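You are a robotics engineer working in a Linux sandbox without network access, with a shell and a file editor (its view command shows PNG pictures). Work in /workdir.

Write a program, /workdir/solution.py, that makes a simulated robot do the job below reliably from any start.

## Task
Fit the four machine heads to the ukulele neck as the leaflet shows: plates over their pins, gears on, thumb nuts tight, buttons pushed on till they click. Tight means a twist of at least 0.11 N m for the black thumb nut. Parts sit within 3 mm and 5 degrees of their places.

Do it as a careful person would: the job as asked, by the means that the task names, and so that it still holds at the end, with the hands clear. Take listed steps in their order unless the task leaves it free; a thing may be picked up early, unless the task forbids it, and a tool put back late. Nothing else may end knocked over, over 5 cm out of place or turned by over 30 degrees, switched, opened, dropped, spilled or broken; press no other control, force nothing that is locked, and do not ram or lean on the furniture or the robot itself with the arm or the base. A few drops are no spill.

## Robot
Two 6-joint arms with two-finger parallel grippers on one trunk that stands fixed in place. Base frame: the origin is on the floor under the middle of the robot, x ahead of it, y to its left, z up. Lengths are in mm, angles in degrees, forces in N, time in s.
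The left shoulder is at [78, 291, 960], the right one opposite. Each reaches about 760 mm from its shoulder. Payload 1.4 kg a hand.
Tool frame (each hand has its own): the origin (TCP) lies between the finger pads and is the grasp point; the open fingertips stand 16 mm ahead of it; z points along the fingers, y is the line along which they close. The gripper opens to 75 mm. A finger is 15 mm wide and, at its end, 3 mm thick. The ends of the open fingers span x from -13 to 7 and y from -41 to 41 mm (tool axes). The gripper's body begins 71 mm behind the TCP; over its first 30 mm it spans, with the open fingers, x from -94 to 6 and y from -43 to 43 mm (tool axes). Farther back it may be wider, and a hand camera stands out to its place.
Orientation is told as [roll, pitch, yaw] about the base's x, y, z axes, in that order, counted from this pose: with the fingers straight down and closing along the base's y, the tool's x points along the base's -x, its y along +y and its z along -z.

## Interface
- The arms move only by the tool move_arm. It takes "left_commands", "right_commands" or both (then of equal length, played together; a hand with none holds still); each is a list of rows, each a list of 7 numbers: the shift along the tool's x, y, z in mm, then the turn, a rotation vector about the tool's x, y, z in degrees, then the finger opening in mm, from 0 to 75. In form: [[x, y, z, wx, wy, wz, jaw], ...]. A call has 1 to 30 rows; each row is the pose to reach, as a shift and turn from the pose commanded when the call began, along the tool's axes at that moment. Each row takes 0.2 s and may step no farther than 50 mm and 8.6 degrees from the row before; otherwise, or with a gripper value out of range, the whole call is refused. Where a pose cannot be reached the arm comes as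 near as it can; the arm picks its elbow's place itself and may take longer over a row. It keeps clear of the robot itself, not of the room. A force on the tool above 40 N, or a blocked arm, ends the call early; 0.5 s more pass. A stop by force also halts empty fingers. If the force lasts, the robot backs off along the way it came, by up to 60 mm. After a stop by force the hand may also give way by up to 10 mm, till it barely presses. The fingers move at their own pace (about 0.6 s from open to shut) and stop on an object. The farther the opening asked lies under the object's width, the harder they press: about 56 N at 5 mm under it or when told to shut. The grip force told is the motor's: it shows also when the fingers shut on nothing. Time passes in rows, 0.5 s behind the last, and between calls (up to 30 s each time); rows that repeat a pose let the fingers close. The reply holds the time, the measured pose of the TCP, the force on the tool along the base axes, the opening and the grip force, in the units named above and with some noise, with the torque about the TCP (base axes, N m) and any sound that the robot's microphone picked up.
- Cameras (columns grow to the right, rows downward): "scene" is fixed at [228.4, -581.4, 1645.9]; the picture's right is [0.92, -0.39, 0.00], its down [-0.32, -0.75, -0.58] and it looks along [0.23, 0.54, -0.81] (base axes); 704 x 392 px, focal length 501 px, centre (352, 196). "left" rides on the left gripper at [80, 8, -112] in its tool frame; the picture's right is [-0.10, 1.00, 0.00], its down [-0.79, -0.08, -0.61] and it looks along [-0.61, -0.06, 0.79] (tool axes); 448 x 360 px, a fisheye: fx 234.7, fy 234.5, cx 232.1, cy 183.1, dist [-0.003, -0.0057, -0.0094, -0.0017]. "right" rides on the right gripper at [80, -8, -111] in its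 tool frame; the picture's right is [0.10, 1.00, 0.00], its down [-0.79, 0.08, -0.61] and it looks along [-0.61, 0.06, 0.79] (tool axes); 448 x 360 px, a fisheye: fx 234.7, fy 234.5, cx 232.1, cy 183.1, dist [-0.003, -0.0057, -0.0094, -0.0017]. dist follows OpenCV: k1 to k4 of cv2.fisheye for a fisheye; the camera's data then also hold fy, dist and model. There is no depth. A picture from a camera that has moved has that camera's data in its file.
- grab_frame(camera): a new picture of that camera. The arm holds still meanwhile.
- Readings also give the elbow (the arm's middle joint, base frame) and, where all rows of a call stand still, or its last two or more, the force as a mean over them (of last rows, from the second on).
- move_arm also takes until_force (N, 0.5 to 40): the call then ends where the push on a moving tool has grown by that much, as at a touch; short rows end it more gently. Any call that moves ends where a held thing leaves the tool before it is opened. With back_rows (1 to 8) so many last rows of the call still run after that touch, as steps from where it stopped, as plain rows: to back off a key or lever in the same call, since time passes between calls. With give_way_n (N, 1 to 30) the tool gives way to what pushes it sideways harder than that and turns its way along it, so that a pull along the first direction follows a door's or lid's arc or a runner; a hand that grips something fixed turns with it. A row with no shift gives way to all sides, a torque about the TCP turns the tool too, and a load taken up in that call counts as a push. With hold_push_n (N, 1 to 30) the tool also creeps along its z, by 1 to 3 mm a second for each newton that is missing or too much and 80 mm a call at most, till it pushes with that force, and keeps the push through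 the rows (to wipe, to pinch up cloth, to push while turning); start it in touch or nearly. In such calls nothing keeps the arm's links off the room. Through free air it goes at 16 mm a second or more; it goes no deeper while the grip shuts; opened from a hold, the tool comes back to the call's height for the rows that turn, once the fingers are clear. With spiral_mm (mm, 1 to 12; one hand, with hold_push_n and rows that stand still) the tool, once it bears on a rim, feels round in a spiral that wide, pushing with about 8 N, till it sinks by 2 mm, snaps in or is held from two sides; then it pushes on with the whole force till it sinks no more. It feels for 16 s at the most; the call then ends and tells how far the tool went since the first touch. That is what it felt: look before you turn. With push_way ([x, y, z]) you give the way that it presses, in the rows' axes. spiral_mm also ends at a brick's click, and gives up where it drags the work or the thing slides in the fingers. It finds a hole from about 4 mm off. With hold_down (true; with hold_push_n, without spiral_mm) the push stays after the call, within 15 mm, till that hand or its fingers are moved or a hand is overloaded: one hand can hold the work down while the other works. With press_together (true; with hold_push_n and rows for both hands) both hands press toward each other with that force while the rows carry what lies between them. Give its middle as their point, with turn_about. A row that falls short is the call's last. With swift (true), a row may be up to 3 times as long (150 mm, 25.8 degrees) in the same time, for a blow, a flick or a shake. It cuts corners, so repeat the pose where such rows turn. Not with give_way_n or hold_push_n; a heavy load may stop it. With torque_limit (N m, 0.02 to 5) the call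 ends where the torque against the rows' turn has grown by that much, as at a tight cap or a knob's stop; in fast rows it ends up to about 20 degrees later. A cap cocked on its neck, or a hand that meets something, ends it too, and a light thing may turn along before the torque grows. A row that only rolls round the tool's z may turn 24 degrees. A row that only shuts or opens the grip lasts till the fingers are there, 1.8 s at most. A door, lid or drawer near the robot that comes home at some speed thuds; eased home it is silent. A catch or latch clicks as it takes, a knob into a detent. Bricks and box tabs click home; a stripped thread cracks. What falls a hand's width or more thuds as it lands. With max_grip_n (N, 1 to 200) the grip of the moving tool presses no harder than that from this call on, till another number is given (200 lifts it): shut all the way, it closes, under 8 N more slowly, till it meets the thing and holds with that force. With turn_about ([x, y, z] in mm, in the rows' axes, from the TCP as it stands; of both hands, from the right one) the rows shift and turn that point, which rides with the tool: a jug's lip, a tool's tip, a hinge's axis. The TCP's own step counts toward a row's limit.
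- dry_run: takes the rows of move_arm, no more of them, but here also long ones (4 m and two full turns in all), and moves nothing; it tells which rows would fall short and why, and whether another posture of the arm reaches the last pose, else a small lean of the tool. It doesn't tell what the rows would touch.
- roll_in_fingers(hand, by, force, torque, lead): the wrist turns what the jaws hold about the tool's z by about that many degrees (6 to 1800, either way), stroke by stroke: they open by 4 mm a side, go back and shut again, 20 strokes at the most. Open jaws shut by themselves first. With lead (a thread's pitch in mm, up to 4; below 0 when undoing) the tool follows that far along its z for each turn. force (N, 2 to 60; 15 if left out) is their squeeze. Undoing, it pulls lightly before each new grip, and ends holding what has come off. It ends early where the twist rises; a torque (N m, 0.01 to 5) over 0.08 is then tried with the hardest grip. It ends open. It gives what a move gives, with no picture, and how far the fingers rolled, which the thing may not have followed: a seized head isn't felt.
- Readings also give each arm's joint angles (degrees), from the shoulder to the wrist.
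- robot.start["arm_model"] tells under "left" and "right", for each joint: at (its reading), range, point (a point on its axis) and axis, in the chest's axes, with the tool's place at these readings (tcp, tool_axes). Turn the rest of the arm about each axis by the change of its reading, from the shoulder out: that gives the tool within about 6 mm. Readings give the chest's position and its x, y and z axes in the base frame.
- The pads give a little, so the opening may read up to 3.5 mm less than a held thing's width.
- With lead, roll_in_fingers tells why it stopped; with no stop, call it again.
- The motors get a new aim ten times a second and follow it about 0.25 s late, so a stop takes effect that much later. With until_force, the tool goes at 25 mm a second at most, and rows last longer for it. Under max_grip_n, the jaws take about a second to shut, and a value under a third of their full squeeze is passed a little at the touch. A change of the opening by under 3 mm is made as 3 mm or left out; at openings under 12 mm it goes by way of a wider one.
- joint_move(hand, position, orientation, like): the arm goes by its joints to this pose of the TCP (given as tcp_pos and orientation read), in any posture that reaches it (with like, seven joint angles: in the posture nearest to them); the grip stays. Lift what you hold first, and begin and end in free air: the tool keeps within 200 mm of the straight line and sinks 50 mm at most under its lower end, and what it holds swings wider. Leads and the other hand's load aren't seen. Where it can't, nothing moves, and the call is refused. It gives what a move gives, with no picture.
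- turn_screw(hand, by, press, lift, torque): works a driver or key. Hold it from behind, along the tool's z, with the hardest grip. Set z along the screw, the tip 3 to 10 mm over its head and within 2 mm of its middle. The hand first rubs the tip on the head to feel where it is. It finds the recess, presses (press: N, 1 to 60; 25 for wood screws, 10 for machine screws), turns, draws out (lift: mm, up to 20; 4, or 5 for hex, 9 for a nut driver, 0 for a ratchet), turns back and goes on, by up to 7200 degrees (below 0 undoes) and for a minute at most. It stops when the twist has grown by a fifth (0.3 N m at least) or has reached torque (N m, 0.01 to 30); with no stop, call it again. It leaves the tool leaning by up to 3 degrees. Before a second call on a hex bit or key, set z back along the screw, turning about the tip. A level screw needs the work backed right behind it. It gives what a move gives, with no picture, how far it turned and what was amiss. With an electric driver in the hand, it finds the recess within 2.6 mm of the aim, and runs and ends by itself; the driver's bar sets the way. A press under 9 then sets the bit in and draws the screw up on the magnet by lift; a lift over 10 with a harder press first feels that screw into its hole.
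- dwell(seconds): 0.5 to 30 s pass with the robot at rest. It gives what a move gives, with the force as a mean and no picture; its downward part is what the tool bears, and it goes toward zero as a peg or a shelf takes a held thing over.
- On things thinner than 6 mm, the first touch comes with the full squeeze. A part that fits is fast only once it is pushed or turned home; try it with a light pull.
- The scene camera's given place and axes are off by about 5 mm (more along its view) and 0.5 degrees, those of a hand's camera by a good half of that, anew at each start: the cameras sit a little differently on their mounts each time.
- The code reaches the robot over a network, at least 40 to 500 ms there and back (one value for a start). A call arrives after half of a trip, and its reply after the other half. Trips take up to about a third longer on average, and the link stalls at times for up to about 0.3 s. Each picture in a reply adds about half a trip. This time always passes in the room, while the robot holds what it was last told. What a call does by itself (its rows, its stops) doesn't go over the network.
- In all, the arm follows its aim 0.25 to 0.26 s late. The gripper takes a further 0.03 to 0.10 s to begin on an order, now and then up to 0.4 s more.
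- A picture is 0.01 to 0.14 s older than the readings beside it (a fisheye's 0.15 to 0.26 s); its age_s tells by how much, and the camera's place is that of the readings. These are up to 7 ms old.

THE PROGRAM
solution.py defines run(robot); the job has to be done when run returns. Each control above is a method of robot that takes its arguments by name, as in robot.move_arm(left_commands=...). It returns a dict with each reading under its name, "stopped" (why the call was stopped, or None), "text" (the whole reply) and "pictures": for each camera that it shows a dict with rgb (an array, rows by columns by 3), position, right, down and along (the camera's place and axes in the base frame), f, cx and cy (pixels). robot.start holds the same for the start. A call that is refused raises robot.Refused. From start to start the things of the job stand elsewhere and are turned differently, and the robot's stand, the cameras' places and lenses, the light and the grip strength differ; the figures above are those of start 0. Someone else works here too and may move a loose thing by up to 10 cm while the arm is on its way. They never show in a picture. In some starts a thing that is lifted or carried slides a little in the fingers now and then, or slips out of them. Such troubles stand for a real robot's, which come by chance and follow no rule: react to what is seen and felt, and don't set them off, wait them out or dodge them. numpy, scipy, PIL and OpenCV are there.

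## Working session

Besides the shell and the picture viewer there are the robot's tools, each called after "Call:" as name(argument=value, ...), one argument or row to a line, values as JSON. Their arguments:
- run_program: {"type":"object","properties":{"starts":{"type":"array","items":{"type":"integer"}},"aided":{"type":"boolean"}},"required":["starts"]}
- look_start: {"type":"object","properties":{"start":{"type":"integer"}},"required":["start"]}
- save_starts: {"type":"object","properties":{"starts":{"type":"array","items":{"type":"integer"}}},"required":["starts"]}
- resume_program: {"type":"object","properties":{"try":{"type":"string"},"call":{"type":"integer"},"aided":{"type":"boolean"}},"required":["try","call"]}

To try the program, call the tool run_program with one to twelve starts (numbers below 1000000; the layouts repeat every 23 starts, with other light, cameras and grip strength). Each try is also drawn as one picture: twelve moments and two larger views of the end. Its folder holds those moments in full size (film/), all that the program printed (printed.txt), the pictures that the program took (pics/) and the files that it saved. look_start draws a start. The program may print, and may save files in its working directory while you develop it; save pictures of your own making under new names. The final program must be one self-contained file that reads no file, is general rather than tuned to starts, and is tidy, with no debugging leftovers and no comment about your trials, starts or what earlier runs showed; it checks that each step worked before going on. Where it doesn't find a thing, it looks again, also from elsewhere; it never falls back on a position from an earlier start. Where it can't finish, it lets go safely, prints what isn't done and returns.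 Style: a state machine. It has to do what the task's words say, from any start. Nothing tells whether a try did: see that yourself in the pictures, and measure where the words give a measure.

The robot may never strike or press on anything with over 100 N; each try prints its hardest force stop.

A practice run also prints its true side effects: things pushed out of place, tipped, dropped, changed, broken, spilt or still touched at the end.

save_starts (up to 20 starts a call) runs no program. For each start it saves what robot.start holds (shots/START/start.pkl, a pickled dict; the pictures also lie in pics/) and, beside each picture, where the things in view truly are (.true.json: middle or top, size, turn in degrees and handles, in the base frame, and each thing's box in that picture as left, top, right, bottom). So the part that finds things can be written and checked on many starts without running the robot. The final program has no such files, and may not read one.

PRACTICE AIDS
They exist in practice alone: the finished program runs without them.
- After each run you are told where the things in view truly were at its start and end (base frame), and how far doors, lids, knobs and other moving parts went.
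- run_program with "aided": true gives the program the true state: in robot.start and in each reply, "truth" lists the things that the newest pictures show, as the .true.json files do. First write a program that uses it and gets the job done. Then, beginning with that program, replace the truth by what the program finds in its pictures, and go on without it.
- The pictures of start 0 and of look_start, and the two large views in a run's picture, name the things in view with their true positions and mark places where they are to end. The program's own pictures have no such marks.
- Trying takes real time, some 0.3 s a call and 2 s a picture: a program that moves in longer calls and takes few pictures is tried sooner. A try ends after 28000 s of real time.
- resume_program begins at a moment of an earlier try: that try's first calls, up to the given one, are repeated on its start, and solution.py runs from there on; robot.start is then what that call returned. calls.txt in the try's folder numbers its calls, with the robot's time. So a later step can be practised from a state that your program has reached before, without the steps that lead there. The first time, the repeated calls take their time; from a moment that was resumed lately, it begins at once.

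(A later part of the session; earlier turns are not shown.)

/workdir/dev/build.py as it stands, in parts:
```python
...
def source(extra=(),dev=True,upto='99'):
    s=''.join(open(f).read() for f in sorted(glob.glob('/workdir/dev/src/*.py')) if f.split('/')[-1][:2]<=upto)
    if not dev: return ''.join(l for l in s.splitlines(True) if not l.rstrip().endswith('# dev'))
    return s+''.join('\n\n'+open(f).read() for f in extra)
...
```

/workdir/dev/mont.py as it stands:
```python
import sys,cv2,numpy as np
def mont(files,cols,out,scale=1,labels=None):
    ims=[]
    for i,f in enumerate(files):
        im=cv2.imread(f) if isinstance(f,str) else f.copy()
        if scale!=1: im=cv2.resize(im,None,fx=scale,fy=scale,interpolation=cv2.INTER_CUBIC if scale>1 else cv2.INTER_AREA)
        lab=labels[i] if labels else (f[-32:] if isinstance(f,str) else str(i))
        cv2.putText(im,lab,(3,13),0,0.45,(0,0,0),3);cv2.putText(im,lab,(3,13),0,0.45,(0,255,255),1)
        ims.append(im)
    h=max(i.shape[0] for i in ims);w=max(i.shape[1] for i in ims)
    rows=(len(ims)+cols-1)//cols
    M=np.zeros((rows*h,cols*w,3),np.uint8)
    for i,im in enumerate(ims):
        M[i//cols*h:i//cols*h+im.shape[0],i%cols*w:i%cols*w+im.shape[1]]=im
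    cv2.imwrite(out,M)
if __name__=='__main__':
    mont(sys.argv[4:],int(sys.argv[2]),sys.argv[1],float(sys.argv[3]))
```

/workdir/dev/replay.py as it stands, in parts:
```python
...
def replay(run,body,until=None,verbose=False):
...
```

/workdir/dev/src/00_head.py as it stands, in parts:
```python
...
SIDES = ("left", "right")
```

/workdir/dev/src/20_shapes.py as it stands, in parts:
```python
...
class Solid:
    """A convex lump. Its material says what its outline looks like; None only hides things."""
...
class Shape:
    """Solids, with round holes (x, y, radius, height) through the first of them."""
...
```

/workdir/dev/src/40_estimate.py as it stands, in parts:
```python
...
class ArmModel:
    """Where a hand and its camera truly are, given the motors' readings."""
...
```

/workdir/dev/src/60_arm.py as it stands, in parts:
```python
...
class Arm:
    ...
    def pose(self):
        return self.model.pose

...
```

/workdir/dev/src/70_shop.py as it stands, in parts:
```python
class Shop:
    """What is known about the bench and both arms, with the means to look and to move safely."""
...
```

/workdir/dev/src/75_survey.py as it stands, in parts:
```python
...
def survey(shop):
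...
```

```bash
cd /workdir && cat dev/src/65_*.py dev/src/70_*.py dev/src/73_*.py dev/src/75_*.py
```

```text
# ----------------------------------------------------------------------------------- the room

def box_distance(points, low, high):
    over = np.maximum(np.subtract(low, points), points - high)
    return np.linalg.norm(np.maximum(over, 0), axis=-1) + np.minimum(over.max(-1), 0)


def hand_balls(gap):
    """Balls (x, y, z, radius) that cover the hand; the first eight are the fingers' ends."""
    ends = [(5.5, 1.5, 15, 1.5), (-3, 1.5, 15, 1.5), (4, 3, 0, 3), (-16, 2.5, 0, 3)]
    roots = [(1, 6, -20, 6), (-35, 5, -20, 6), (-3, 10, -42, 10), (-32, 9, -42, 10), (-62, 8, -42, 10),
             (-5, 12, -62, 12), (-45, 12, -62, 12), (-83, 12, -62, 12)]
    fingers = [(x, way * (gap / 2 + y), z, r) for x, y, z, r in ends + roots for way in (-1, 1)]
    body = [(x, y, -86, 17) for x in (-10, -44, -78) for y in (-30, 30)]
    return np.array(fingers + body + [(-44, 0, -125, 34), (-44, 0, -170, 40), (30, 0, -140, 12), (86, 0, -119, 24)], float)


class Heights:
    """How high things stand on the bench, carved out of the views that show it bare."""

    CELL, CORNER, CELLS = 3.0, np.array([0.0, -750.0]), (310, 500)
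    LEVELS = np.array([4, 12, 24, 40, 60, 90, 130, 180, 240.0])

    def __init__(self, shop):
        self.floor = shop.bench.pose[2, 3]
        self.cells = self.CORNER + self.CELL * grid(*map(np.arange, self.CELLS))
        standing = np.ones(len(self.cells), bool)
        self.layers = []
        for level in self.LEVELS:
            points = np.c_[self.cells, np.full(len(self.cells), self.floor + level)][standing]
            seen, clear, bare = sum(view.votes(points, shop) for view in shop.survey)
            if not self.layers:
                self.bare = ((bare >= 1) & (bare >= 0.7 * seen)).reshape(self.CELLS)
            standing[standing] = (seen > 0) & (clear < 0.25 * seen)
            layer = standing.reshape(self.CELLS).astype(np.uint8)
            self.layers.append(cv2.morphologyEx(layer, cv2.MORPH_OPEN, np.ones((3, 3), np.uint8)))
        self.distances = None

    def leave_out(self, parts):
        """Parts are kept track of one by one, so their places count as bare here."""
        for part in parts:
            near = np.linalg.norm(self.cells - part.middle[:2], axis=1) < part.shape.radius + 7
            self.bare |= near.reshape(self.CELLS)
            for layer in self.layers:
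                layer[near.reshape(self.CELLS)] = 0
        self.distances = np.dstack([self.spread(1 - layer) for layer in self.layers])

    def spread(self, free):
        return np.minimum(cv2.distanceTransform(free.astype(np.uint8), cv2.DIST_L2, 5) * self.CELL, 300)

    def at(self, table, points):
        index = np.clip(np.round((points[..., :2] - self.CORNER) / self.CELL), 0, np.subtract(self.CELLS, 1)).astype(int)
        return table[index[..., 0], index[..., 1]]

    def distance(self, points):
        tops = self.floor + np.append(self.LEVELS[1:], 300)
        return np.hypot(self.at(self.distances, points), np.maximum(points[..., 2:] - tops, 0)).min(-1)


class View:
    """A picture with the readings that belong to it."""

    def __init__(self, picture, arm):
        self.picture, self.model, self.q = picture, arm.model, arm.model.q
        self.fingers = finger_shape(round(arm.gap, 1))

    def cameras(self, x):
        return self.model.camera_poses(x, self.q)

    @property
    def camera(self):
        return self.cameras(self.model.belief.mean)

    def open_pixels(self):
        """Where the picture shows the room and not the hand."""
        pixels = grid(*map(np.arange, self.picture.size // 4)) * 4 + 1.5
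        into = inverse(self.model.pose_at(self.q)) @ self.camera
        hidden = self.fingers.hides(into[:3, 3], carry(into, 400 * self.picture.rays(pixels)), 2.5)
        mask = (self.picture.shows(pixels) & ~hidden).reshape(self.picture.size // 4).T
        return cv2.resize(mask.astype(np.float32), self.picture.size.tolist(), interpolation=cv2.INTER_NEAREST)

    def colours(self, points):
        """The colours that the picture has at points of the room, and which of them it shows."""
        pixels = self.picture.project(carry(inverse(self.camera), points))
        return sample(self.picture.colour, pixels), sample(self.open_pixels, pixels) > 0.5

    def unscreened(self, points, shop, beyond=1.0):
        """Which rays to the points, drawn out that many times, miss the platform, the neck and the leaflet."""
        eye = self.camera[:3, 3]
        free = np.ones(len(points), bool)
        for shape, pose in ((PLATFORM, np.eye(4)), (NECK, shop.neck.pose), (LEAFLET, shop.leaflet.pose)):
            into = inverse(pose)
            for solid in shape.solids[:2]:
                free[free] = solid.entry(carry(into, eye), carry(into, points[free]), 6 if shape is LEAFLET else 2) > beyond
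        return free

    def votes(self, points, shop):
        """For each point: seen; seen in front of the bench or the floor; seen in front of the bench."""
        colour, shown = self.colours(points)
        shown &= np.linalg.norm(points - self.camera[:3, 3], axis=1) < 650
        shown[shown] = self.unscreened(points[shown], shop, 3)
        bare = likeness("bench", colour) > 0.5
        floor = (colour[:, 0] > 0.1) & (colour[:, 1] > 0.15)
        return np.array([shown, shown & (bare | floor), shown & bare], int)


class Shop:
    """What is known about the bench and both arms, with the means to look and to move safely."""

    def __init__(self, robot):
        self.robot, self.belief = robot, Filter()
        self.arms = [Arm(robot, self.belief, side) for side in SIDES]
        self.bench_colours = {side: np.array([0.2, 0.44, 4.8]) for side in SIDES}
        self.bench = self.neck = self.leaflet = self.heights = None
        self.parts, self.survey = [], []

    def other(self, arm):
        return self.arms[1 - self.arms.index(arm)]

    # ---- looking

    def look(self, arm):
        """Take a picture and set the hand's pose right by the neck, if it shows."""
        data = self.robot.grab_frame(camera=arm.side)["pictures"][arm.side]
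        picture = Picture(data, self.bench_colours[arm.side])
        self.bench_colours[arm.side] = picture.bench_colour
        view = View(picture, arm)
        view.anchored = self.neck is not None and self.measure(view, self.neck, 0.45, 40)
        return view

    def tracker(self, view, shape, thing=None):
        into = inverse(view.camera)
        screens = [(view.fingers, into @ view.model.pose_at(view.q)), (PLATFORM, into)]
        screens += [(other.shape, into @ other.pose) for other in [self.neck, self.leaflet] + self.parts
                    if other is not None and other is not thing]
        return Tracker(view.picture, shape, screens)

    def measure(self, view, thing, support=0.5, count=12):
        """Correct the estimates by a thing's outline. False if the picture doesn't bear it out."""
        return self.take_in(self.tracker(view, thing.shape, thing), support, count,
                            lambda x: inverse(view.cameras(x)) @ thing.poses(x), thing.kind)

    def measure_fingers(self, view):
        return self.take_in(Tracker(view.picture, view.fingers, []), 0.6, 40,
                            lambda x: inverse(view.cameras(x)) @ view.model.true_poses(x, view.q), "fingers")

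    def take_in(self, tracker, support, count, function, name):
        expected, slope = self.belief.linearise(function)
        cov = slope @ self.belief.cov @ slope.T
        sighting = tracker.find(expected, cov)
        off = twist_of(inverse(expected) @ sighting.pose)
        surprise = np.sqrt(off @ np.linalg.solve(cov + 1e-3 * np.eye(6), off))
        good = sighting.support >= support and sighting.count >= count and surprise < 7
        trace("sight", name, tracker, sighting, off, cov, surprise, good)  # dev
        if good:
            self.belief.update(function, sighting.pose, sighting.information, sighting.pull)
        return good

    # ---- keeping clear

    def distances(self, arm, points):
        """From points to the nearest obstacle but the bench's top, the neck and the loose parts."""
        found = [box_distance(points, PLATFORM.corners.min(0), PLATFORM.corners.max(0)) - 8]
        other = self.other(arm)
        elbow, wrist, tool = other.linkage.links(other.model.q)
        balls = [*np.linspace(elbow[:3, 3], wrist[:3, 3], 4), *carry(tool, [(-44, 0, -150), (-44, 0, -50), (60, 0, -115)])]
        found.append(np.linalg.norm(points[..., None, :] - balls, axis=-1).min(-1) - 85)
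        if self.leaflet is not None:
            local = carry(inverse(self.leaflet.pose @ spin(1, 30)), points)
            found.append(box_distance(local, (0, -210, -100), (150, 210, 297)))
        if self.heights is not None:
            found.append(self.heights.distance(points))
        return np.min(found, axis=0)

    def clearance(self, arm, q, gap, skip=None, working=False):
        """The least room round the hand in each posture. At work, the fingers' ends may touch down."""
        balls = hand_balls(gap)
        points = carry(arm.model.pose_at(q), balls[:, :3])
        room = self.distances(arm, points)
        shoulder = carry(frame(arm.linkage.foot) @ spin(2, q[..., 0]), (arm.linkage.offset, 0, 0))
        elbow = arm.linkage.links(q)[0][..., :3, 3]
        for share, radius in ((-0.1, 75), (0.25, 55), (0.5, 50)):
            room = np.minimum(room, np.linalg.norm(points - (shoulder + share * (elbow - shoulder))[..., None, :], axis=-1) - radius)
        ends = 8 if working else 0
        if self.neck is not None:
            local = carry(inverse(self.neck.pose), points)
            below = np.minimum.reduce([
                box_distance(local, (-48, -112, -60), (48, 92, 0)), box_distance(local, (-30, -400, -60), (30, -100, 4)),
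                box_distance(local, (-36, -45, 0), (36, 45, 21)), local[..., 2] + NECK_HEIGHT])
            if working:
                beside = np.minimum(box_distance(local, (-48, -112, -60), (48, 92, -8)),
                                    box_distance(local, (-30, -400, -60), (30, -100, 4)))
                below[..., :ends] = np.where(local[..., :ends, 2] > -5, 99, beside[..., :ends])
            room = np.minimum(room, below)
        for part in self.parts:
            if part is not skip and part is not arm.held and part.parent is self.bench:
                local = carry(inverse(part.pose), points)
                room = np.minimum(room, box_distance(local, part.shape.corners.min(0), part.shape.corners.max(0)))
        return (room - balls[:, 3]).min(-1)

    def travel(self, arm, goal, jaw=None, settle=True):
        """Go to a true pose of the hand, rising and drawing in as far as the way needs."""
        start, end = arm.aimed_joints, arm.model.joints_for(goal)
        gap = max(arm.gap, jaw or 0)
        need = min(22.0 if arm.held is None else 28.0, self.clearance(arm, np.array([start, end]), gap).min() - 1.5)
        routes = []
        for rise, draw in itertools.product((0, 30, 60, 100, 150, 220), (0, 40, 100)):
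            top = min(arm.pose[2, 3], goal[2, 3]) + rise
            vias = [self.drawn_in(arm, q, top, draw) for q in (start, end)]
            stops = [start, *vias, end]
            route = np.concatenate([np.linspace(a, b, count) for a, b, count in zip(stops, stops[1:], (5, 14, 5))])
            if arm.linkage.spare(route).min() > min(1, arm.linkage.spare(np.array([start, end])).min() - 0.1):
                room = self.clearance(arm, route, gap)
                short = max(need - room.min(), 0) + max(22 - room[7:-7].min(), 0) * ramp(np.abs(end - start).max(), 5, 12)
                routes.append((30 * short + rise + draw, stops[1:]))
                if short == 0 and draw == 0:
                    break
        if not routes:
            raise Trouble("no way leads there")
        arm.move(min(routes, key=lambda route: route[0])[1], jaw, settle)

    @staticmethod
    def drawn_in(arm, q, top, draw):
        pose = arm.linkage.pose(q)
        pose[:2, 3] -= draw * unit(pose[:2, 3] - arm.linkage.foot[:2])
        pose[2, 3] += max(top - arm.model.pose_at(q)[2, 3], 0)
        return arm.linkage.joints(pose)

    def park(self, arm):
        swing = 12 * np.sign(arm.linkage.foot[1])
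        goal = lookout(arm, swing, 240, 50, 0)
        if np.linalg.norm(arm.pose[:3, 3] - goal[:3, 3]) > 30:
            self.travel(arm, goal, settle=False)


def hand_pose(place, heading, tilt, point=TIP):
    """The hand with a point of it at a place, the fingers leaning toward a heading and closing level."""
    return frame(place) @ spin(2, heading) @ spin(1, 180 - np.asarray(tilt, float)) @ frame(-np.asarray(point))


def lookout(arm, swing, out, up, tilt, turn=0):
    """A pose told from the arm's own shoulder."""
    place = carry(frame(arm.linkage.foot) @ spin(2, swing) @ frame(np.stack(np.broadcast_arrays(out, 0, up), -1)), (0, 0, 0))
    return hand_pose(place, np.add(swing, turn), tilt, (0, 0, 0))


# ------------------------------------------------------------------------------- finding parts

@dataclass
class Find:
    """A part that the pictures show on the bench."""
    kind: str
    pose: np.ndarray
    support: float

    @property
    def middle(self):
        return carry(self.pose, SHAPES[self.kind].middle)


# For each kind: the radius that it fills on the bench and the ring round it that it leaves free.
BLOBS = {"plate": (14, 30, 36), "gear": (9, 16, 21), "nut": (7, 14, 19), "button": (10, 18, 23)}


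def blobs(shop, views, kind, centre, reach):
    """Places on the bench where the views have a patch of this kind's colour and size, best first."""
    steps = span(reach + 40, 2.0)
    cells = grid(centre[0] + steps, centre[1] + steps, [shop.bench.pose[2, 3] + (2 if kind == "plate" else 5)])
    total, count = np.zeros((2, len(cells)), np.float32)
    for view in views:
        near = np.flatnonzero(np.linalg.norm(cells - view.camera[:3, 3], axis=1) < 600)
        colour, shown = view.colours(cells[near])
        weight = shown * view.unscreened(cells[near], shop) * (300 / np.linalg.norm(cells[near] - view.camera[:3, 3], axis=1)) ** 4
        if kind == "plate":
            total[near] += weight * (1 - likeness("bench", colour)) * ramp(colour[:, 1], 0.08, -0.02)
        else:
            total[near] += weight * likeness(SHAPES[kind].solids[0].material, colour)
        count[near] += weight
    share = (total / (count + 0.01)).reshape(len(steps), -1)
    inner, low, high = BLOBS[kind]
    radii = np.linalg.norm(grid(span(high, 2.0), span(high, 2.0)), axis=1).reshape(len(span(high, 2.0)), -1)
    disc, ring = radii <= inner, (radii >= low) & (radii <= high)
    merit = cv2.filter2D(share, -1, (disc / disc.sum() - ring / ring.sum()).astype(np.float32))
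    peaks = np.flatnonzero((merit > 0.4) & (merit == cv2.dilate(merit, np.ones((inner + 1, inner + 1), np.uint8))))
    peaks = peaks[np.abs(cells[peaks, :2] - centre[:2]).max(1) <= reach]
    return cells[peaks[np.argsort(-merit.ravel()[peaks])][:14]]


def identify(shop, views, kind, place, skip=None):
    """Fit a kind's shape near a place in the nearest views that show it."""
    shape = SHAPES[kind]
    views = [view for view in views if view.colours(place[None])[1][0] and view.unscreened(place[None], shop)[0]]
    views = sorted(views, key=lambda view: np.linalg.norm(view.camera[:3, 3] - place))[:4]
    trackers = [(shop.tracker(view, shape, skip), inverse(view.camera)) for view in views]
    shifts = np.pad(grid(span(5, 1.7), span(5, 1.7)), ((0, 0), (0, 4)))
    trials = []
    for yaw in range(0, 360, 10) if kind in ("plate", "button") else [0]:
        pose = flat(*place[:2], shop.bench.pose[2, 3], yaw)
        merit = sum((tracker.scores(into @ pose, shifts, 2.0) for tracker, into in trackers[:2]), np.zeros(len(shifts)))
        trials.append((merit.max(), pose @ twisted(shifts[merit.argmax()])))
    finds = []
    for _, pose in sorted(trials, key=lambda trial: -trial[0])[:5]:
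        cov = np.diag(np.square([2.5, 2.5, 0.5, 0.1, 0.1, 8 if len(trials) > 1 else 0]))
        sightings = [(tracker.fit(into @ pose, into @ pose, cov, (3, 2, 1.5)), into) for tracker, into in trackers]
        sightings = [(sighting, inverse(into) @ sighting.pose) for sighting, into in sightings if sighting.count >= 12]
        if sightings:
            weights = np.array([sighting.count for sighting, _ in sightings]) ** 2
            twist = np.average([twist_of(inverse(pose) @ seen) for _, seen in sightings], axis=0, weights=weights)
            support = np.average([sighting.support for sighting, _ in sightings], weights=weights)
            finds.append(Find(kind, pose @ twisted(twist * (1, 1, 0, 0, 0, 1)), support))
    return max(finds, key=lambda find: find.support, default=Find(kind, flat(*place), 0.0))


def detect(shop, views, kinds, centre, reach, skip=None):
    """The parts that the views show round a place, the surest first, no two in one spot."""
    finds = [identify(shop, views, kind, place, skip) for kind in kinds for place in blobs(shop, views, kind, centre, reach)]
    kept = []
    for find in sorted(finds, key=lambda find: -find.support):
        if find.support > 0.3 and all(np.linalg.norm(find.middle - other.middle) > 22 for other in kept):
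            kept.append(find)
    return kept


# -------------------------------------------------------------------------------------- survey

def find_neck(shop):
    """Look about from high up and match the neck's shape to the mahogany that shows."""
    views = []
    for inward, turn in ((-5, 0), (30, 10), (10, -35), (25, 45)):
        for arm in shop.arms:
            way = -np.sign(arm.linkage.foot[1])
            shop.travel(arm, lookout(arm, way * inward, 250, 50, 18, way * turn), 75)
            views.append(shop.look(arm))
            shop.measure_fingers(views[-1])
        if len(views) >= 4:
            merit, x, y, z, yaw = max(match_neck(views, z) for z in arm.linkage.foot[2] - np.arange(120, 241, 30))
            trace("neck", merit, x, y, z, yaw)  # dev
            if merit > 0.4:
                shop.bench = Thing(shop.belief, "bench", None, None, flat(0, 0, z - NECK_HEIGHT), [0, 0, 25, 0, 0, 0])
                shop.neck = Thing(shop.belief, "neck", NECK, shop.bench, flat(x, y, NECK_HEIGHT, yaw), [25, 25, 0.2, 0.05, 0.05, 5])
                return views
    raise Trouble("the neck is not to be seen")


def match_neck(views, z):
    cells = grid(np.arange(100, 900, 6), np.arange(-700, 700, 6), [z])
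    total, count = np.zeros((2, len(cells)), np.float32)
    for view in views:
        colour, shown = view.colours(cells)
        weight = shown / np.linalg.norm(cells - view.camera[:3, 3], axis=1) ** 4 * 400 ** 4
        total += weight * likeness("wood", colour) * ramp(colour[:, 1], 0.25, 0.15)
        count += weight
    wood = (total / (count + 0.05)).reshape(134, 234)
    best = []
    for yaw in range(-90, 91, 5):
        stencil = np.zeros((121, 121), np.uint8)
        for outline in (HEADSTOCK, grid((-22, 22), (-330, -100))[[0, 1, 3, 2]]):
            corners = carry(spin(2, yaw), np.c_[outline, 0 * outline[:, 0]])[:, 1::-1] / 6 + 60
            cv2.fillConvexPoly(stencil, cv2.convexHull(np.round(corners).astype(np.int32)), 1)
        rim = cv2.dilate(stencil, np.ones((11, 11), np.uint8)) - stencil
        merit = cv2.filter2D(wood, -1, (stencil / stencil.sum() - rim / rim.sum()).astype(np.float32), borderType=cv2.BORDER_CONSTANT)
        best.append((merit.max(), *cells[merit.argmax()], yaw))
    return max(best)


def find_leaflet(shop):
    """Try the leaflet at all places behind the neck against the survey's pictures."""
    guesses = grid(np.arange(30, 220, 8), np.arange(-280, 1, 12), np.arange(-24, 25, 3))
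    middle = shop.neck.pose @ flat(110, -140, -NECK_HEIGHT)
    twists = np.zeros((len(guesses), 6))
    twists[:, [0, 1, 5]] = guesses - (110, -140, 0)
    merit = 0
    for view in shop.survey:
        merit = merit + shop.tracker(view, LEAFLET).sparse_scores(inverse(view.camera) @ middle, twists)
    local = inverse(shop.bench.pose) @ middle @ twisted(twists[np.argmax(merit)])
    trace("leaflet", guesses[np.argmax(merit)], merit.max())  # dev
    shop.leaflet = Thing(shop.belief, "leaflet", LEAFLET, shop.bench, local, [6, 8, 0, 0, 0, 2])


def viewpoints(shop, arm, target, distances, lowest):
    """Postures, clear of everything, from which the camera has the target well in view."""
    options = grid(distances, span(105, 15), np.arange(-20, 41, 10))
    bearing = np.degrees(np.arctan2(*(target[:2] - arm.linkage.foot[:2])[::-1]))
    gaze = unit(np.array([0, -0.28, 1.0]))
    points = carry(arm.model.mount, options[:, :1] * gaze)
    poses = hand_pose(target, bearing + options[:, 1], options[:, 2], points)
    q = arm.model.joints_for(poses)
    tips = carry(poses, TIP)
    fit = (arm.linkage.spare(q) > 6) & (tips[:, 2] > shop.bench.pose[2, 3] + lowest)
    fit[fit] = shop.clearance(arm, q[fit], 75) > 25
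    return poses[fit], options[fit]


def calibrate(shop, arm, distances, lowest, count):
    """See the headstock from postures that differ as much as they can."""
    taken, seen = [], 0
    for _ in range(count + 2):
        poses, options = viewpoints(shop, arm, shop.neck.pose[:3, 3], distances, lowest)
        if seen == count or not len(poses):
            break
        marks = options / (60, 60, 18)
        if taken:
            merit = np.linalg.norm(marks[:, None] - taken, axis=2).min(1) - 0.5 * marks[:, 0] - 0.3 * np.abs(marks[:, 1])
        else:
            merit = -np.abs(marks[:, 1]) - 0.5 * marks[:, 0]
        taken.append(marks[merit.argmax()])
        shop.travel(arm, poses[merit.argmax()], 75)
        view = shop.look(arm)
        shop.survey.append(view)
        seen += view.anchored
    return seen


def cover(shop, arm, cells, wanted, count, height=190):
    """Take the views that show most of the cells; wanted tells how many more views each needs."""
    options = grid(span(75, 15), np.arange(200, 481, 40), (-15, 0, 15), span(80, 40))
    poses = lookout(arm, options[:, 0], options[:, 1], shop.bench.pose[2, 3] + height - arm.linkage.foot[2], options[:, 2], options[:, 3])
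    q = arm.model.joints_for(poses)
    local = carry(inverse(shop.neck.pose) @ poses, (0, 0, 0))
    fit = (arm.linkage.spare(q) > 6) & (np.abs(local[:, 1]) < 330) & (local[:, 0] < 40)
    fit[fit] = shop.clearance(arm, q[fit], 75) > 30
    poses, sample_view = poses[fit], next(view for view in shop.survey if view.model is arm.model)
    worth = []
    for camera in poses @ arm.model.mount:
        shown = sample(sample_view.open_pixels, sample_view.picture.project(carry(inverse(camera), cells))) > 0.5
        for shape, pose in ((PLATFORM, np.eye(4)), (NECK, shop.neck.pose), (LEAFLET, shop.leaflet.pose)):
            into = inverse(pose)
            shown[shown] = shape.solids[0].entry(carry(into, camera[:3, 3]), carry(into, cells[shown]), 15) > 1
        worth.append(shown * ramp(np.linalg.norm(cells - camera[:3, 3], axis=1), 560, 380))
    worth, views = np.array(worth), []
    for _ in range(count * (len(poses) > 0)):
        gains = worth @ np.maximum(wanted, 0) ** 2
        best = gains.argmax()
        if gains[best] < 0.02 * len(cells):
            break
        wanted -= worth[best]
        shop.travel(arm, poses[best], 75)
        views.append(shop.look(arm))
        worth[np.linalg.norm((poses @ arm.model.mount - poses[best] @ arm.model.mount)[:, :3, 3], axis=1) < 60] = 0
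    return views


def bench_cells(shop):
    """Points all over the part of the bench that the arms can get at."""
    cells = carry(shop.neck.pose, grid(np.arange(-320, 281, 30), np.arange(-440, 441, 30), [4 - NECK_HEIGHT]))
    reach = np.min([np.linalg.norm(cells[:, :2] - arm.linkage.foot[:2], axis=1) for arm in shop.arms], axis=0)
    return cells[(reach < 760) & (shop.distances(shop.arms[0], cells) > 0)]


def survey(shop):
    lookouts = find_neck(shop)
    shop.survey = []
    arms = sorted(shop.arms, key=lambda arm: np.linalg.norm(arm.linkage.foot - shop.neck.pose[:3, 3]))
    for arm in arms:
        shop.park(shop.other(arm))
        if not calibrate(shop, arm, (260, 320, 400, 500), 190, 3):
            raise Trouble(f"the {arm.side} camera does not make out the headstock")
    shop.survey += lookouts
    find_leaflet(shop)
    cells = bench_cells(shop)
    wanted = np.full(len(cells), 3.0)
    for arm in arms[::-1]:
        shop.park(shop.other(arm))
        calibrate(shop, arm, (180, 220), 95, 2)
        shop.survey += cover(shop, arm, cells, wanted, 5)
    shop.heights = Heights(shop)
    shop.heights.leave_out([])
```

```bash
cd /workdir && for f in build hook lib replay fake ed t1 x_survey; do echo "#### $f"; cat dev/$f.py; done
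```

```text
#### build
import sys,glob,re
def source(extra=(),dev=True,upto='99'):
    s=''.join(open(f).read() for f in sorted(glob.glob('/workdir/dev/src/*.py')) if f.split('/')[-1][:2]<=upto)
    if not dev: return ''.join(l for l in s.splitlines(True) if not l.rstrip().endswith('# dev'))
    return s+''.join('\n\n'+open(f).read() for f in extra)
if __name__=='__main__':
    a=sys.argv[1:]
    open('/workdir/solution.py','w').write(source(dev=False) if a==['final'] else source(a+['/workdir/dev/hook.py']))
#### hook
import pickle as _pickle, traceback as _tb, time as _time
_LOG=[];_OUT=[]
def note(*a):
    print(f'[{len(_LOG)} t={_LOG[-1][2].get("t",0) if _LOG and _LOG[-1][2] else 0:.0f}]',*[np.round(x,2) if isinstance(x,(np.ndarray,float)) else x for x in a])
def trace(tag,*a):
    if tag=='sight':
        name,tr,g,off,cov,sur,good=a
        if g.count>=8: note('  see',name,'ok' if good else 'NO',f'sup {g.support:.2f} n {g.count} sur {sur:.1f}',off)
    else: note(tag,*a)
class _Rec:
    def __init__(s,r): s._r=r;s.start=r.start;s.Refused=r.Refused
    def __getattr__(s,name):
        def call(**k):
            try: out=getattr(s._r,name)(**k)
            except s._r.Refused as e:
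                _LOG.append((name,k,{'refused':str(e)}));raise
            rec={a:b for a,b in out.items() if a!='pictures'}
            if out.get('pictures'): rec['pictures']={c:{a:b for a,b in p.items() if a!='rgb'} for c,p in out['pictures'].items()}
            if 't' not in rec and _LOG: rec['t']=_LOG[-1][2].get('t',0)
            _LOG.append((name,k,rec));return out
        return call
_run=run
def run(robot):
    np.set_printoptions(suppress=True,precision=2,linewidth=200)
    t0=_time.process_time()
    try: _run(_Rec(robot))
    finally:
        _pickle.dump((robot.start,_LOG),open('log.pkl','wb'))
        print('\n'*30+f'cpu {_time.process_time()-t0:.0f}')
#### lib
import sys,json,pickle,time
sys.path.insert(0,'/workdir/dev')
from build import source
from mont import mont
exec(compile(source(),'solution.py','exec'))
np.set_printoptions(suppress=True,precision=2,linewidth=190)
def note(*a,**k): pass
def trace(*a,**k): pass
def overlay(rgb,uv,size=380,cols=None,half=None):
    m=(uv.min(0)+uv.max(0))/2;h=half or np.clip(np.ptp(uv,axis=0).max()/2+8,20,230);z=size/2/h
    M=np.array([[-z,0,size/2+z*m[0]],[0,-z,size/2+z*m[1]]]);im=cv2.warpAffine(np.ascontiguousarray(rgb[...,::-1]),M,(size,size),flags=cv2.INTER_CUBIC)
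    for i,p in enumerate(uv@M[:,:2].T+M[:,2]): cv2.circle(im,tuple((p*16).astype(int)),18,(0,255,0) if cols is None else cols[i],-1,cv2.LINE_AA,4)
    return im
def show(tr,pose,size=380,half=None):
    P,N,M=tr.outline(pose)
    rgb=(255*(tr.picture.light/255)**(1/2.2)).round().astype(np.uint8)
    if len(P)<2: return cv2.resize(rgb[::-1,::-1,::-1],(size,size))
    uv,n=tr.pixels(pose,P,N);d,w=tr.picture.edges(uv,n,M,1.5)
    return overlay(rgb,uv,size,[(0,255,0) if a>.3 and abs(b)<1.2 else (255,0,255) for a,b in zip(w,d)],half)
#### replay
from lib import *
import lib,glob
class End(BaseException): pass
class Replay:
    class Refused(Exception): pass
    def __init__(s,run,until=None):
        s.dir=glob.glob(f'/workdir/runs/{run}*')[0];s.start,s.log=pickle.load(open(s.dir+'/log.pkl','rb'));s.n=0;s.until=until or len(s.log)
        s.files=sorted((f for f in glob.glob(s.dir+'/pics/*.png') if '/000_' not in f),key=lambda f:int(f.split('/')[-1].split('_')[0]));s.k=0
        assert len(s.files)==sum(l[0]=='grab_frame' for l in s.log),len(s.files)
    def __getattr__(s,name):
        def call(**k):
            if s.n>=s.until: raise End('end')
            nm,kw,r=s.log[s.n];s.n+=1
            if nm!=name: raise End(f'call {s.n}: {name} but was {nm}')
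            if 'refused' in r: raise s.Refused(r['refused'])
            r=dict(r)
            if r.get('pictures'): r['pictures']={c:dict(p,rgb=cv2.imread(s.files[s.k])[...,::-1].copy()) for c,p in r['pictures'].items()};s.k+=1
            return r
        return call
def replay(run,body,until=None,verbose=False):
    "returns robot, traces; robot.shop is the Shop"
    r=Replay(run,until);T=[]
    def tr(tag,*a): T.append((r.n,tag,*a))
    lib.trace=tr
    lib.note=(lambda *a:print(r.n,*a)) if verbose else (lambda *a:None)
    init=Shop.__init__
    def keep(s,rob): r.shop=s;init(s,rob)
    Shop.__init__=keep
    try: body(r)
    except End as e: print('replay:',e,r.n)
    except Trouble as e: print('trouble',e,r.n)
    finally: Shop.__init__=init
    return r,T
def script(path):
    exec(open(path).read(),lib.__dict__);return lib.run
#### fake
from lib import *
class Fake:
    "perfect kinematics, start pictures only: for catching slips of the pen"
    class Refused(Exception): pass
    def __init__(s,n):
        s.start=pickle.load(open(f'shots/{n}/start.pkl','rb'));s.pose={d:read_pose(s.start,d) for d in SIDES};s.r=dict(s.start);s.n=0
    def move_arm(s,**k):
        s.n+=1;r=dict(s.r)
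        for d in SIDES:
            rows=k.get(d+'_commands')
            if rows:
                a=np.array([[0]*7]+rows);df=np.diff(a,axis=0)
                assert len(rows)<=30 and np.linalg.norm(df[:,:3],axis=1).max()<50 and np.linalg.norm(df[:,3:6],axis=1).max()<8.6,df
                T=s.pose[d]=s.pose[d]@twisted(a[-1,:6]);r[d+'_tcp_pos']=T[:3,3];r[d+'_orientation']=Rotation.from_matrix((T@spin(1,180))[:3,:3]).as_euler('xyz',degrees=True);r[d+'_finger_gap']=a[-1,6]
        s.r=r;return r
    def grab_frame(s,camera): return {'pictures':{camera:s.start['pictures'][camera]}}
#### ed
def sub(p,*pairs):
    import glob
    p=glob.glob('/workdir/dev/src/'+p+'*')[0];s=open(p).read()
    for a,b in zip(pairs[::2],pairs[1::2]):
        assert s.count(a)==1,(p,a,s.count(a));s=s.replace(a,b)
    open(p,'w').write(s)
def cut(p,a,b,new):
    import glob
    p=glob.glob('/workdir/dev/src/'+p+'*')[0];s=open(p).read()
    assert s.count(a)==1,(p,a,s.count(a));i=s.index(a);j=s.index(b,i+1) if b else len(s)
    open(p,'w').write(s[:i]+new+s[j:])
#### t1
from replay import *
def truth(s):
    th={}
    for c in ['scene','left','right']:
        for t in json.load(open(f'shots/{s%23}/pics/000_{c}.true.json'))['things']: th[(t['name'].split()[-1].replace('head','plate'),tuple(t['centre']))]=t
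    return th
if __name__=='__main__':
  for run in sys.argv[1:]:
    r,T=replay(run,lambda r:survey(Shop(r)));shop=r.shop;t=time.time()
    F=detect(shop,shop.survey,SHAPES,shop.neck.pose[:3,3],480);TT=truth(int(r.dir.split('start')[-1]));print(run,'time',time.time()-t,'bench',shop.bench.pose[2,3])
    for f in F:
        k=min(TT,key=lambda k:np.linalg.norm(f.middle[:2]-k[1][:2]));d=f.middle[:2]-k[1][:2]
        ok=np.linalg.norm(d)<15 and k[0]==f.kind
        print('  ',f.kind,round(f.support,2),*((d,round(wrap(yaw_of(f.pose)-TT[k]['turn_deg']-90)) if f.kind in('plate','button') else '') if ok else ('FALSE',f.middle[:2].round())),end=';')
    print()
#### x_survey
def run(robot):
    shop=Shop(robot); survey(shop)
    arm=min(shop.arms,key=lambda arm: np.linalg.norm(arm.linkage.foot - shop.neck.pose[:3, 3]))
    shop.park(shop.other(arm));H=shop.heights
    room=H.spread(H.bare).ravel();r=np.linalg.norm(H.cells-arm.linkage.foot[:2],axis=1)
    c=H.cells[np.argmax(np.minimum(room,45)-.1*abs(r-400)-.03*np.linalg.norm(H.cells-shop.neck.pose[:2,3],axis=1))]
    spot=np.r_[c,shop.bench.pose[2,3]];b=np.degrees(np.arctan2(*(c-arm.linkage.foot[:2])[::-1]));ny=yaw_of(shop.neck.pose)
    def low(): 
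        P=carry(arm.pose,[(6.5,0,16.3),(-4,0,16.3)]);return P[:,2].min()
    for nm,P,az,tilts in (('neck',shop.neck.pose[:3,3],ny,(20,35,45)),('bench',spot,b,(-15,0,15,30))):
      for tilt in tilts:
        G=lambda dz:hand_pose(P+(0,0,dz+5.3*abs(np.sin(np.radians(tilt)))),az,tilt)
        if arm.linkage.spare(arm.model.joints_for(G(35)))<3 or shop.clearance(arm,arm.model.joints_for(G(0)),15,working=True)<5: continue
        shop.travel(arm,G(35),15);shop.look(arm);out=[]
        for dz in (-2,-5):
            q=arm.model.joints_for(G(dz));arm.send(arm.between([q],8)+arm.settling(q,size=.7,count=6));out.append(low()-P[2])
        shop.look(arm);note('TOUCH',nm,tilt,np.array(out),low()-(shop.neck if nm=='neck' else shop.bench).pose[2,3],arm.force)
        if tilt==15:
            q0=arm.model.q
            for F in ((0,0,-4),(0,0,-10),(3,0,-10),(-3,0,-10),(0,3,-10),(0,-3,-10),(0,0,-15),(5,0,-15),(0,0,-4)):
                F=carry(spin(2,az),F);q=q0+arm.strain(q0,TIP,F)
                e=arm.send(arm.between([q],5)+arm.settling(q,size=.7,count=6)+[q]);note('PUSH',F,arm.force,arm.model.q-q0,arm.model.q-q,e)
                if e:break
        arm.move([arm.model.joints_for(G(35))],15)
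```

View /workdir/start0/pics/000_scene.png

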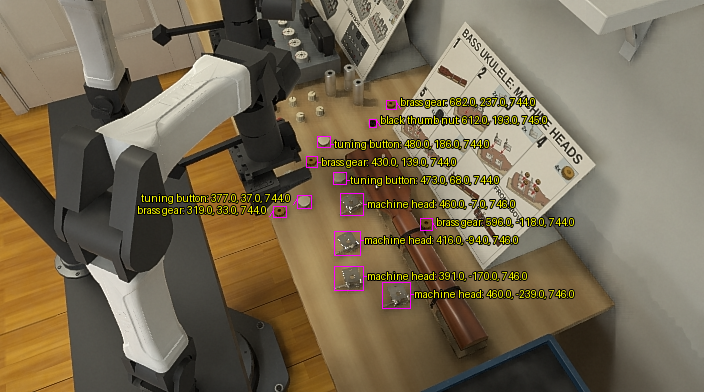

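```bash
cd /workdir && sed -i "s/\['turn_deg'\]/['yaw']/" dev/t1.py && time python3 dev/t1.py 013_start16 013_start5 012_start7 012_start14; python3 - <<'E'
import json
for s in (16,5):
    th={}
    for c in ['scene','left','right']:
        for t in json.load(open(f'/workdir/shots/{s}/pics/000_{c}.true.json'))['things']: th[(t['name'],tuple(t['centre']))]=t
    print(s,[(k[0],k[1][:2]) for k in th])
E
```

```text
013_start16 time 25.781795024871826 bench 734.2723297235099
   nut 1.0 [ 2.55 -1.41] ;   button 1.0 [1.96 0.37] -5;   button 1.0 [-0.96  0.51] 4;   button 0.99 [-0.2 -1.3] -5;   button 0.98 [ 1.44 -0.3 ] -2;   nut 0.96 [ 2.51 -1.11] ;   gear 0.95 [-0.63 -0.81] ;   gear 0.95 FALSE [669. 144.];   nut 0.92 [ 3.42 -0.7 ] ;   nut 0.92 [-0.9  -2.72] ;   gear 0.84 [1.38 2.23] ;   plate 0.83 [ 1.31 -1.37] 0;   plate 0.8 [-0.68 -1.23] -2;   plate 0.79 [-1.96 -3.67] -1;   plate 0.76 [-2.41 -1.79] 0;   nut 0.46 FALSE [597. 434.];   button 0.44 FALSE [412. 290.];   button 0.4 FALSE [404. 226.];   gear 0.39 [ 3.09 -0.77] ;   button 0.36 FALSE [352. 290.];   button 0.31 FALSE [563.  62.];   button 0.31 FALSE [351. 233.];   plate 0.31 FALSE [ 439. -448.];
013_start5 time 25.205307722091675 bench 732.3620701889205
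   gear 1.0 [-10.58   4.56] ;   nut 1.0 [-10.19   4.5 ] ;   nut 1.0 [-10.55   4.45] ;   nut 1.0 FALSE [606. -56.];   gear 0.97 [-8.97  2.14] ;   gear 0.94 [-8.12 -0.88] ;   nut 0.93 [-11.18   4.27] ;   button 0.9 [-10.79   4.65] 0;   plate 0.83 [-7.19  0.06] 0;   button 0.82 [-8.51 -1.06] -3;   plate 0.8 [-6.86  1.89] 0;   plate 0.8 [-6.71 -0.86] 1;   button 0.79 [-8.92 -1.01] 129;   button 0.76 [-9.43  1.82] -120;   gear 0.74 [-6.71 -1.05] ;   plate 0.7 [-6.87  2.1 ] 0;   nut 0.62 FALSE [834.  29.];   nut 0.52 FALSE [392. 292.];   button 0.51 FALSE [498. 292.];   button 0.49 FALSE [500. 235.];   button 0.43 FALSE [444. 294.];   button 0.38 FALSE [ 148. -237.];   button 0.37 FALSE [443. 234.];   gear 0.33 FALSE [122. 403.];   nut 0.31 FALSE [576.  27.];   plate 0.31 FALSE [ 569. -428.];
replay: call 26: move_arm but was grab_frame 26
012_start7 time 13.644168615341187 bench 738.540245404009
   nut 1.0 [ 2.71 -4.6 ] ;   nut 1.0 [ 2.89 -1.84] ;   nut 1.0 [ 3.4  -1.45] ;   nut 1.0 [ 2.09 -4.19] ;   gear 0.99 [ 3.61 -2.66] ;   button 0.97 [ 5.32 -2.06] 4;   button 0.97 [ 4.74 -4.65] -3;   gear 0.96 [ 1.48 -3.49] ;   gear 0.95 [ 2.58 -2.77] ;   gear 0.94 [ 3.97 -1.58] ;   button 0.92 [ 2.16 -4.35] 108;   button 0.91 [ 1. -4.] -11;   nut 0.89 FALSE [359. 340.];   plate 0.83 [ 0.65 -5.03] 0;   plate 0.77 [ 2.01 -5.06] -2;   nut 0.75 FALSE [452. 451.];   plate 0.68 [ 0.03 -4.8 ] -1;   button 0.67 FALSE [462. 282.];   button 0.66 FALSE [463. 340.];   plate 0.65 [-0.24 -3.89] -1;   button 0.61 FALSE [722. 135.];   button 0.59 FALSE [412. 282.];   gear 0.57 FALSE [172. 279.];   button 0.55 FALSE [411. 343.];   nut 0.42 FALSE [ 236. -383.];   button 0.38 FALSE [ 680. -439.];   gear 0.36 FALSE [171. 233.];   button 0.35 FALSE [665. 132.];
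replay: call 13: move_arm but was grab_frame 13
16 [('machine head', (363.0, -50.0)), ('brass gear', (251.0, -148.0)), ('machine head', (326.0, -129.0)), ('brass gear', (362.0, 30.0)), ('machine head', (269.0, -256.0)), ('machine head', (323.0, -339.0)), ('brass gear', (314.0, 179.0)), ('black thumb nut', (520.0, 162.0)), ('tuning button', (264.0, 141.0)), ('black thumb nut', (387.0, 144.0)), ('tuning button', (246.0, 82.0)), ('black thumb nut', (387.0, -232.0)), ('tuning button', (299.0, -19.0)), ('black thumb nut', (320.0, 100.0)), ('tuning button', (277.0, -73.0)), ('lamp jewel', (302.0, 230.0))]
5 [('machine head', (402.0, -129.0)), ('brass gear', (442.0, 82.0)), ('machine head', (412.0, -198.0)), ('brass gear', (542.0, 181.0)), ('machine head', (470.0, -276.0)), ('brass gear', (323.0, -77.0)), ('machine head', (362.0, -348.0)), ('brass gear', (345.0, -219.0)), ('black thumb nut', (558.0, 242.0)), ('tuning button', (411.0, 130.0)), ('black thumb nut', (469.0, 130.0)), ('tuning button', (443.0, 16.0)), ('tuning button', (342.0, 9.0)), ('black thumb nut', (608.0, 138.0)), ('tuning button', (407.0, -53.0)), ('fuse cap', (402.0, 288.0))]Traceback (most recent call last):
  File "/workdir/dev/t1.py", line 10, in <module>
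    F=detect(shop,shop.survey,SHAPES,shop.neck.pose[:3,3],480);TT=truth(int(r.dir.split('start')[-1]));print(run,'time',time.time()-t,'bench',shop.bench.pose[2,3])
  File "solution.py", line 1103, in detect
    finds = [identify(shop, views, kind, place, skip) for kind in kinds for place in blobs(shop, views, kind, centre, reach)]
                                                                                     ~~~~~^^^^^^^^^^^^^^^^^^^^^^^^^^^^^^^^^^
  File "solution.py", line 1060, in blobs
    weight = shown * view.unscreened(cells[near], shop) * (300 / np.linalg.norm(cells[near] - view.camera[:3, 3], axis=1)) ** 4
                     ~~~~~~~~~~~~~~~^^^^^^^^^^^^^^^^^^^
  File "solution.py", line 878, in unscreened
    for shape, pose in ((PLATFORM, np.eye(4)), (NECK, shop.neck.pose), (LEAFLET, shop.leaflet.pose)):
                                                                                 ^^^^^^^^^^^^^^^^^
AttributeError: 'NoneType' object has no attribute 'pose'

real	1m19.449s
user	2m1.101s
sys	0m4.956s
```

```bash
cd /workdir && cat > dev/t4.py <<'E'
from replay import *
import lib,sys
src=source()
def with_scale(s):
    lib.NECK=Shape([Solid(so.corners*s,so.material) for so in N0.solids])
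N0=lib.NECK
for run in ('013_start16','013_start5','012_start16'):
  for s in (0.97,0.98,0.99,1.0,1.01):
    with_scale(s)
    try: r,T=replay(run,lambda r:survey(Shop(r)))
    except Exception as e: print(run,e);break
    S=[t for t in T if t[1]=='sight' and t[2]=='neck' and t[-1]]
    b=r.shop.belief
    print(run,s,len(S),'sum sur2',round(sum(t[-2]**2 for t in S),1),'prior cost',round(sum(((b.mean[b.blocks[d,k]]/np.maximum(v,1e-6))**2).sum() for d in SIDES for k,v in ArmModel.DOUBTS.items()),1),'bench',r.shop.bench.pose[2,3].round(1),'neck',r.shop.neck.pose[:3,3],'wrist',[b.mean[b.blocks[d,'wrist']][:3] for d in SIDES],'foot',[b.mean[b.blocks[d,'foot']][:3] for d in SIDES])
E
python3 dev/t4.py
```

```text
replay: call 52: move_arm but was grab_frame 52
013_start16 0.97 12 sum sur2 47.7 prior cost 26.1 bench 736.3 neck [443.77 -45.53 784.78] wrist [array([-3.59, -0.12,  3.62]), array([-3.14,  0.14,  2.43])] foot [array([-0.72, -1.64, -0.98]), array([0.61, 1.64, 0.91])]
replay: call 33: move_arm but was grab_frame 33
013_start16 0.98 8 sum sur2 12.8 prior cost 11.2 bench 741.9 neck [445.85 -42.64 790.45] wrist [array([-2.69, -0.69,  0.9 ]), array([-0.34,  0.29,  2.13])] foot [array([-0.78, -0.92,  0.4 ]), array([ 0.64,  0.87, -0.55])]
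replay: call 33: move_arm but was grab_frame 33
013_start16 0.99 8 sum sur2 9.1 prior cost 9.3 bench 739.5 neck [448.56 -41.09 788.  ] wrist [array([-1.62, -0.26, -0.06]), array([-0.4 ,  0.09,  1.04])] foot [array([-0.62, -0.49,  0.41]), array([ 0.44,  0.42, -0.52])]
013_start16 1.0 12 sum sur2 22.8 prior cost 9.7 bench 734.3 neck [447.57 -42.28 782.77] wrist [array([-0.36,  0.72, -0.75]), array([ 0.18,  0.39, -0.51])] foot [array([-0.47,  0.33, -0.13]), array([ 0.3 , -0.39,  0.09])]
replay: call 52: move_arm but was grab_frame 52
013_start16 1.01 12 sum sur2 31.0 prior cost 10.7 bench 733.3 neck [449.69 -40.44 781.8 ] wrist [array([ 0.82,  0.41, -1.54]), array([ 0.87, -0.07, -1.18])] foot [array([-0.37,  0.66, -0.04]), array([ 0.17, -0.74,  0.02])]
replay: call 44: grab_frame but was move_arm 44
013_start5 0.97 13 sum sur2 76.4 prior cost 31.7 bench 732.0 neck [533.62 -39.96 780.49] wrist [array([-4.99, -3.52,  2.96]), array([-3.4 , -1.77,  0.87])] foot [array([ 0.7 ,  0.1 , -1.82]), array([-1.59, -0.7 ,  2.68])]
013_start5 0.98 14 sum sur2 68.9 prior cost 27.1 bench 730.7 neck [534.53 -40.33 779.2 ] wrist [array([-3.63, -2.88,  1.97]), array([-2.82, -2.  , -0.89])] foot [array([ 0.64,  0.24, -1.71]), array([-1.54, -0.84,  2.58])]
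013_start5 0.99 14 sum sur2 45.7 prior cost 18.4 bench 733.1 neck [536.35 -39.3  781.64] wrist [array([-2.38, -2.24,  0.47]), array([-1.64, -1.69, -1.09])] foot [array([ 0.71,  0.18, -0.88]), array([-1.64, -0.79,  1.72])]
013_start5 1.0 14 sum sur2 47.2 prior cost 16.2 bench 732.4 neck [537.71 -38.62 780.86] wrist [array([-0.73, -1.93, -0.24]), array([-0.64, -1.55, -2.15])] foot [array([ 0.75,  0.35, -0.79]), array([-1.7 , -0.98,  1.64])]
replay: call 52: move_arm but was grab_frame 52
013_start5 1.01 14 sum sur2 37.7 prior cost 15.0 bench 735.9 neck [538.78 -38.32 784.37] wrist [array([ 0.1 , -1.28, -1.57]), array([ 0.85, -1.91, -2.22])] foot [array([0.83, 0.75, 0.  ]), array([-1.79, -1.38,  0.8 ])]
trouble the right arm ended early: right hand out of reach, approached as far as the arm can 12
012_start16 0.97 1 sum sur2 0.6 prior cost 4.9 bench 746.7 neck [440.93 -42.67 795.16] wrist [array([ 0., -0.,  0.]), array([ 0.12, -0.  ,  0.2 ])] foot [array([ 0., -0.,  0.]), array([-0.07, -0.05, -0.22])]
trouble the right arm ended early: right hand out of reach, approached as far as the arm can 12
012_start16 0.98 1 sum sur2 0.5 prior cost 4.9 bench 744.0 neck [442.06 -41.92 792.54] wrist [array([ 0., -0.,  0.]), array([ 0.14, -0.  ,  0.16])] foot [array([ 0., -0.,  0.]), array([-0.09, -0.06, -0.18])]
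trouble the right arm ended early: right hand out of reach, approached as far as the arm can 12
012_start16 0.99 1 sum sur2 0.5 prior cost 5.0 bench 742.6 neck [442.06 -40.41 791.06] wrist [array([ 0., -0.,  0.]), array([ 0.14, -0.02,  0.14])] foot [array([ 0., -0.,  0.]), array([-0.09, -0.08, -0.16])]
trouble the right arm ended early: right hand out of reach, approached as far as the arm can 12
012_start16 1.0 1 sum sur2 0.4 prior cost 4.9 bench 740.4 neck [444.31 -40.46 788.94] wrist [array([ 0., -0.,  0.]), array([ 0.16, -0.  ,  0.1 ])] foot [array([ 0., -0.,  0.]), array([-0.12, -0.08, -0.13])]
trouble the right arm ended early: right hand out of reach, approached as far as the arm can 12
012_start16 1.01 1 sum sur2 0.4 prior cost 5.0 bench 737.9 neck [443.92 -38.57 786.37] wrist [array([ 0., -0.,  0.]), array([ 0.17, -0.03,  0.06])] foot [array([ 0., -0.,  0.]), array([-0.11, -0.11, -0.09])]
```

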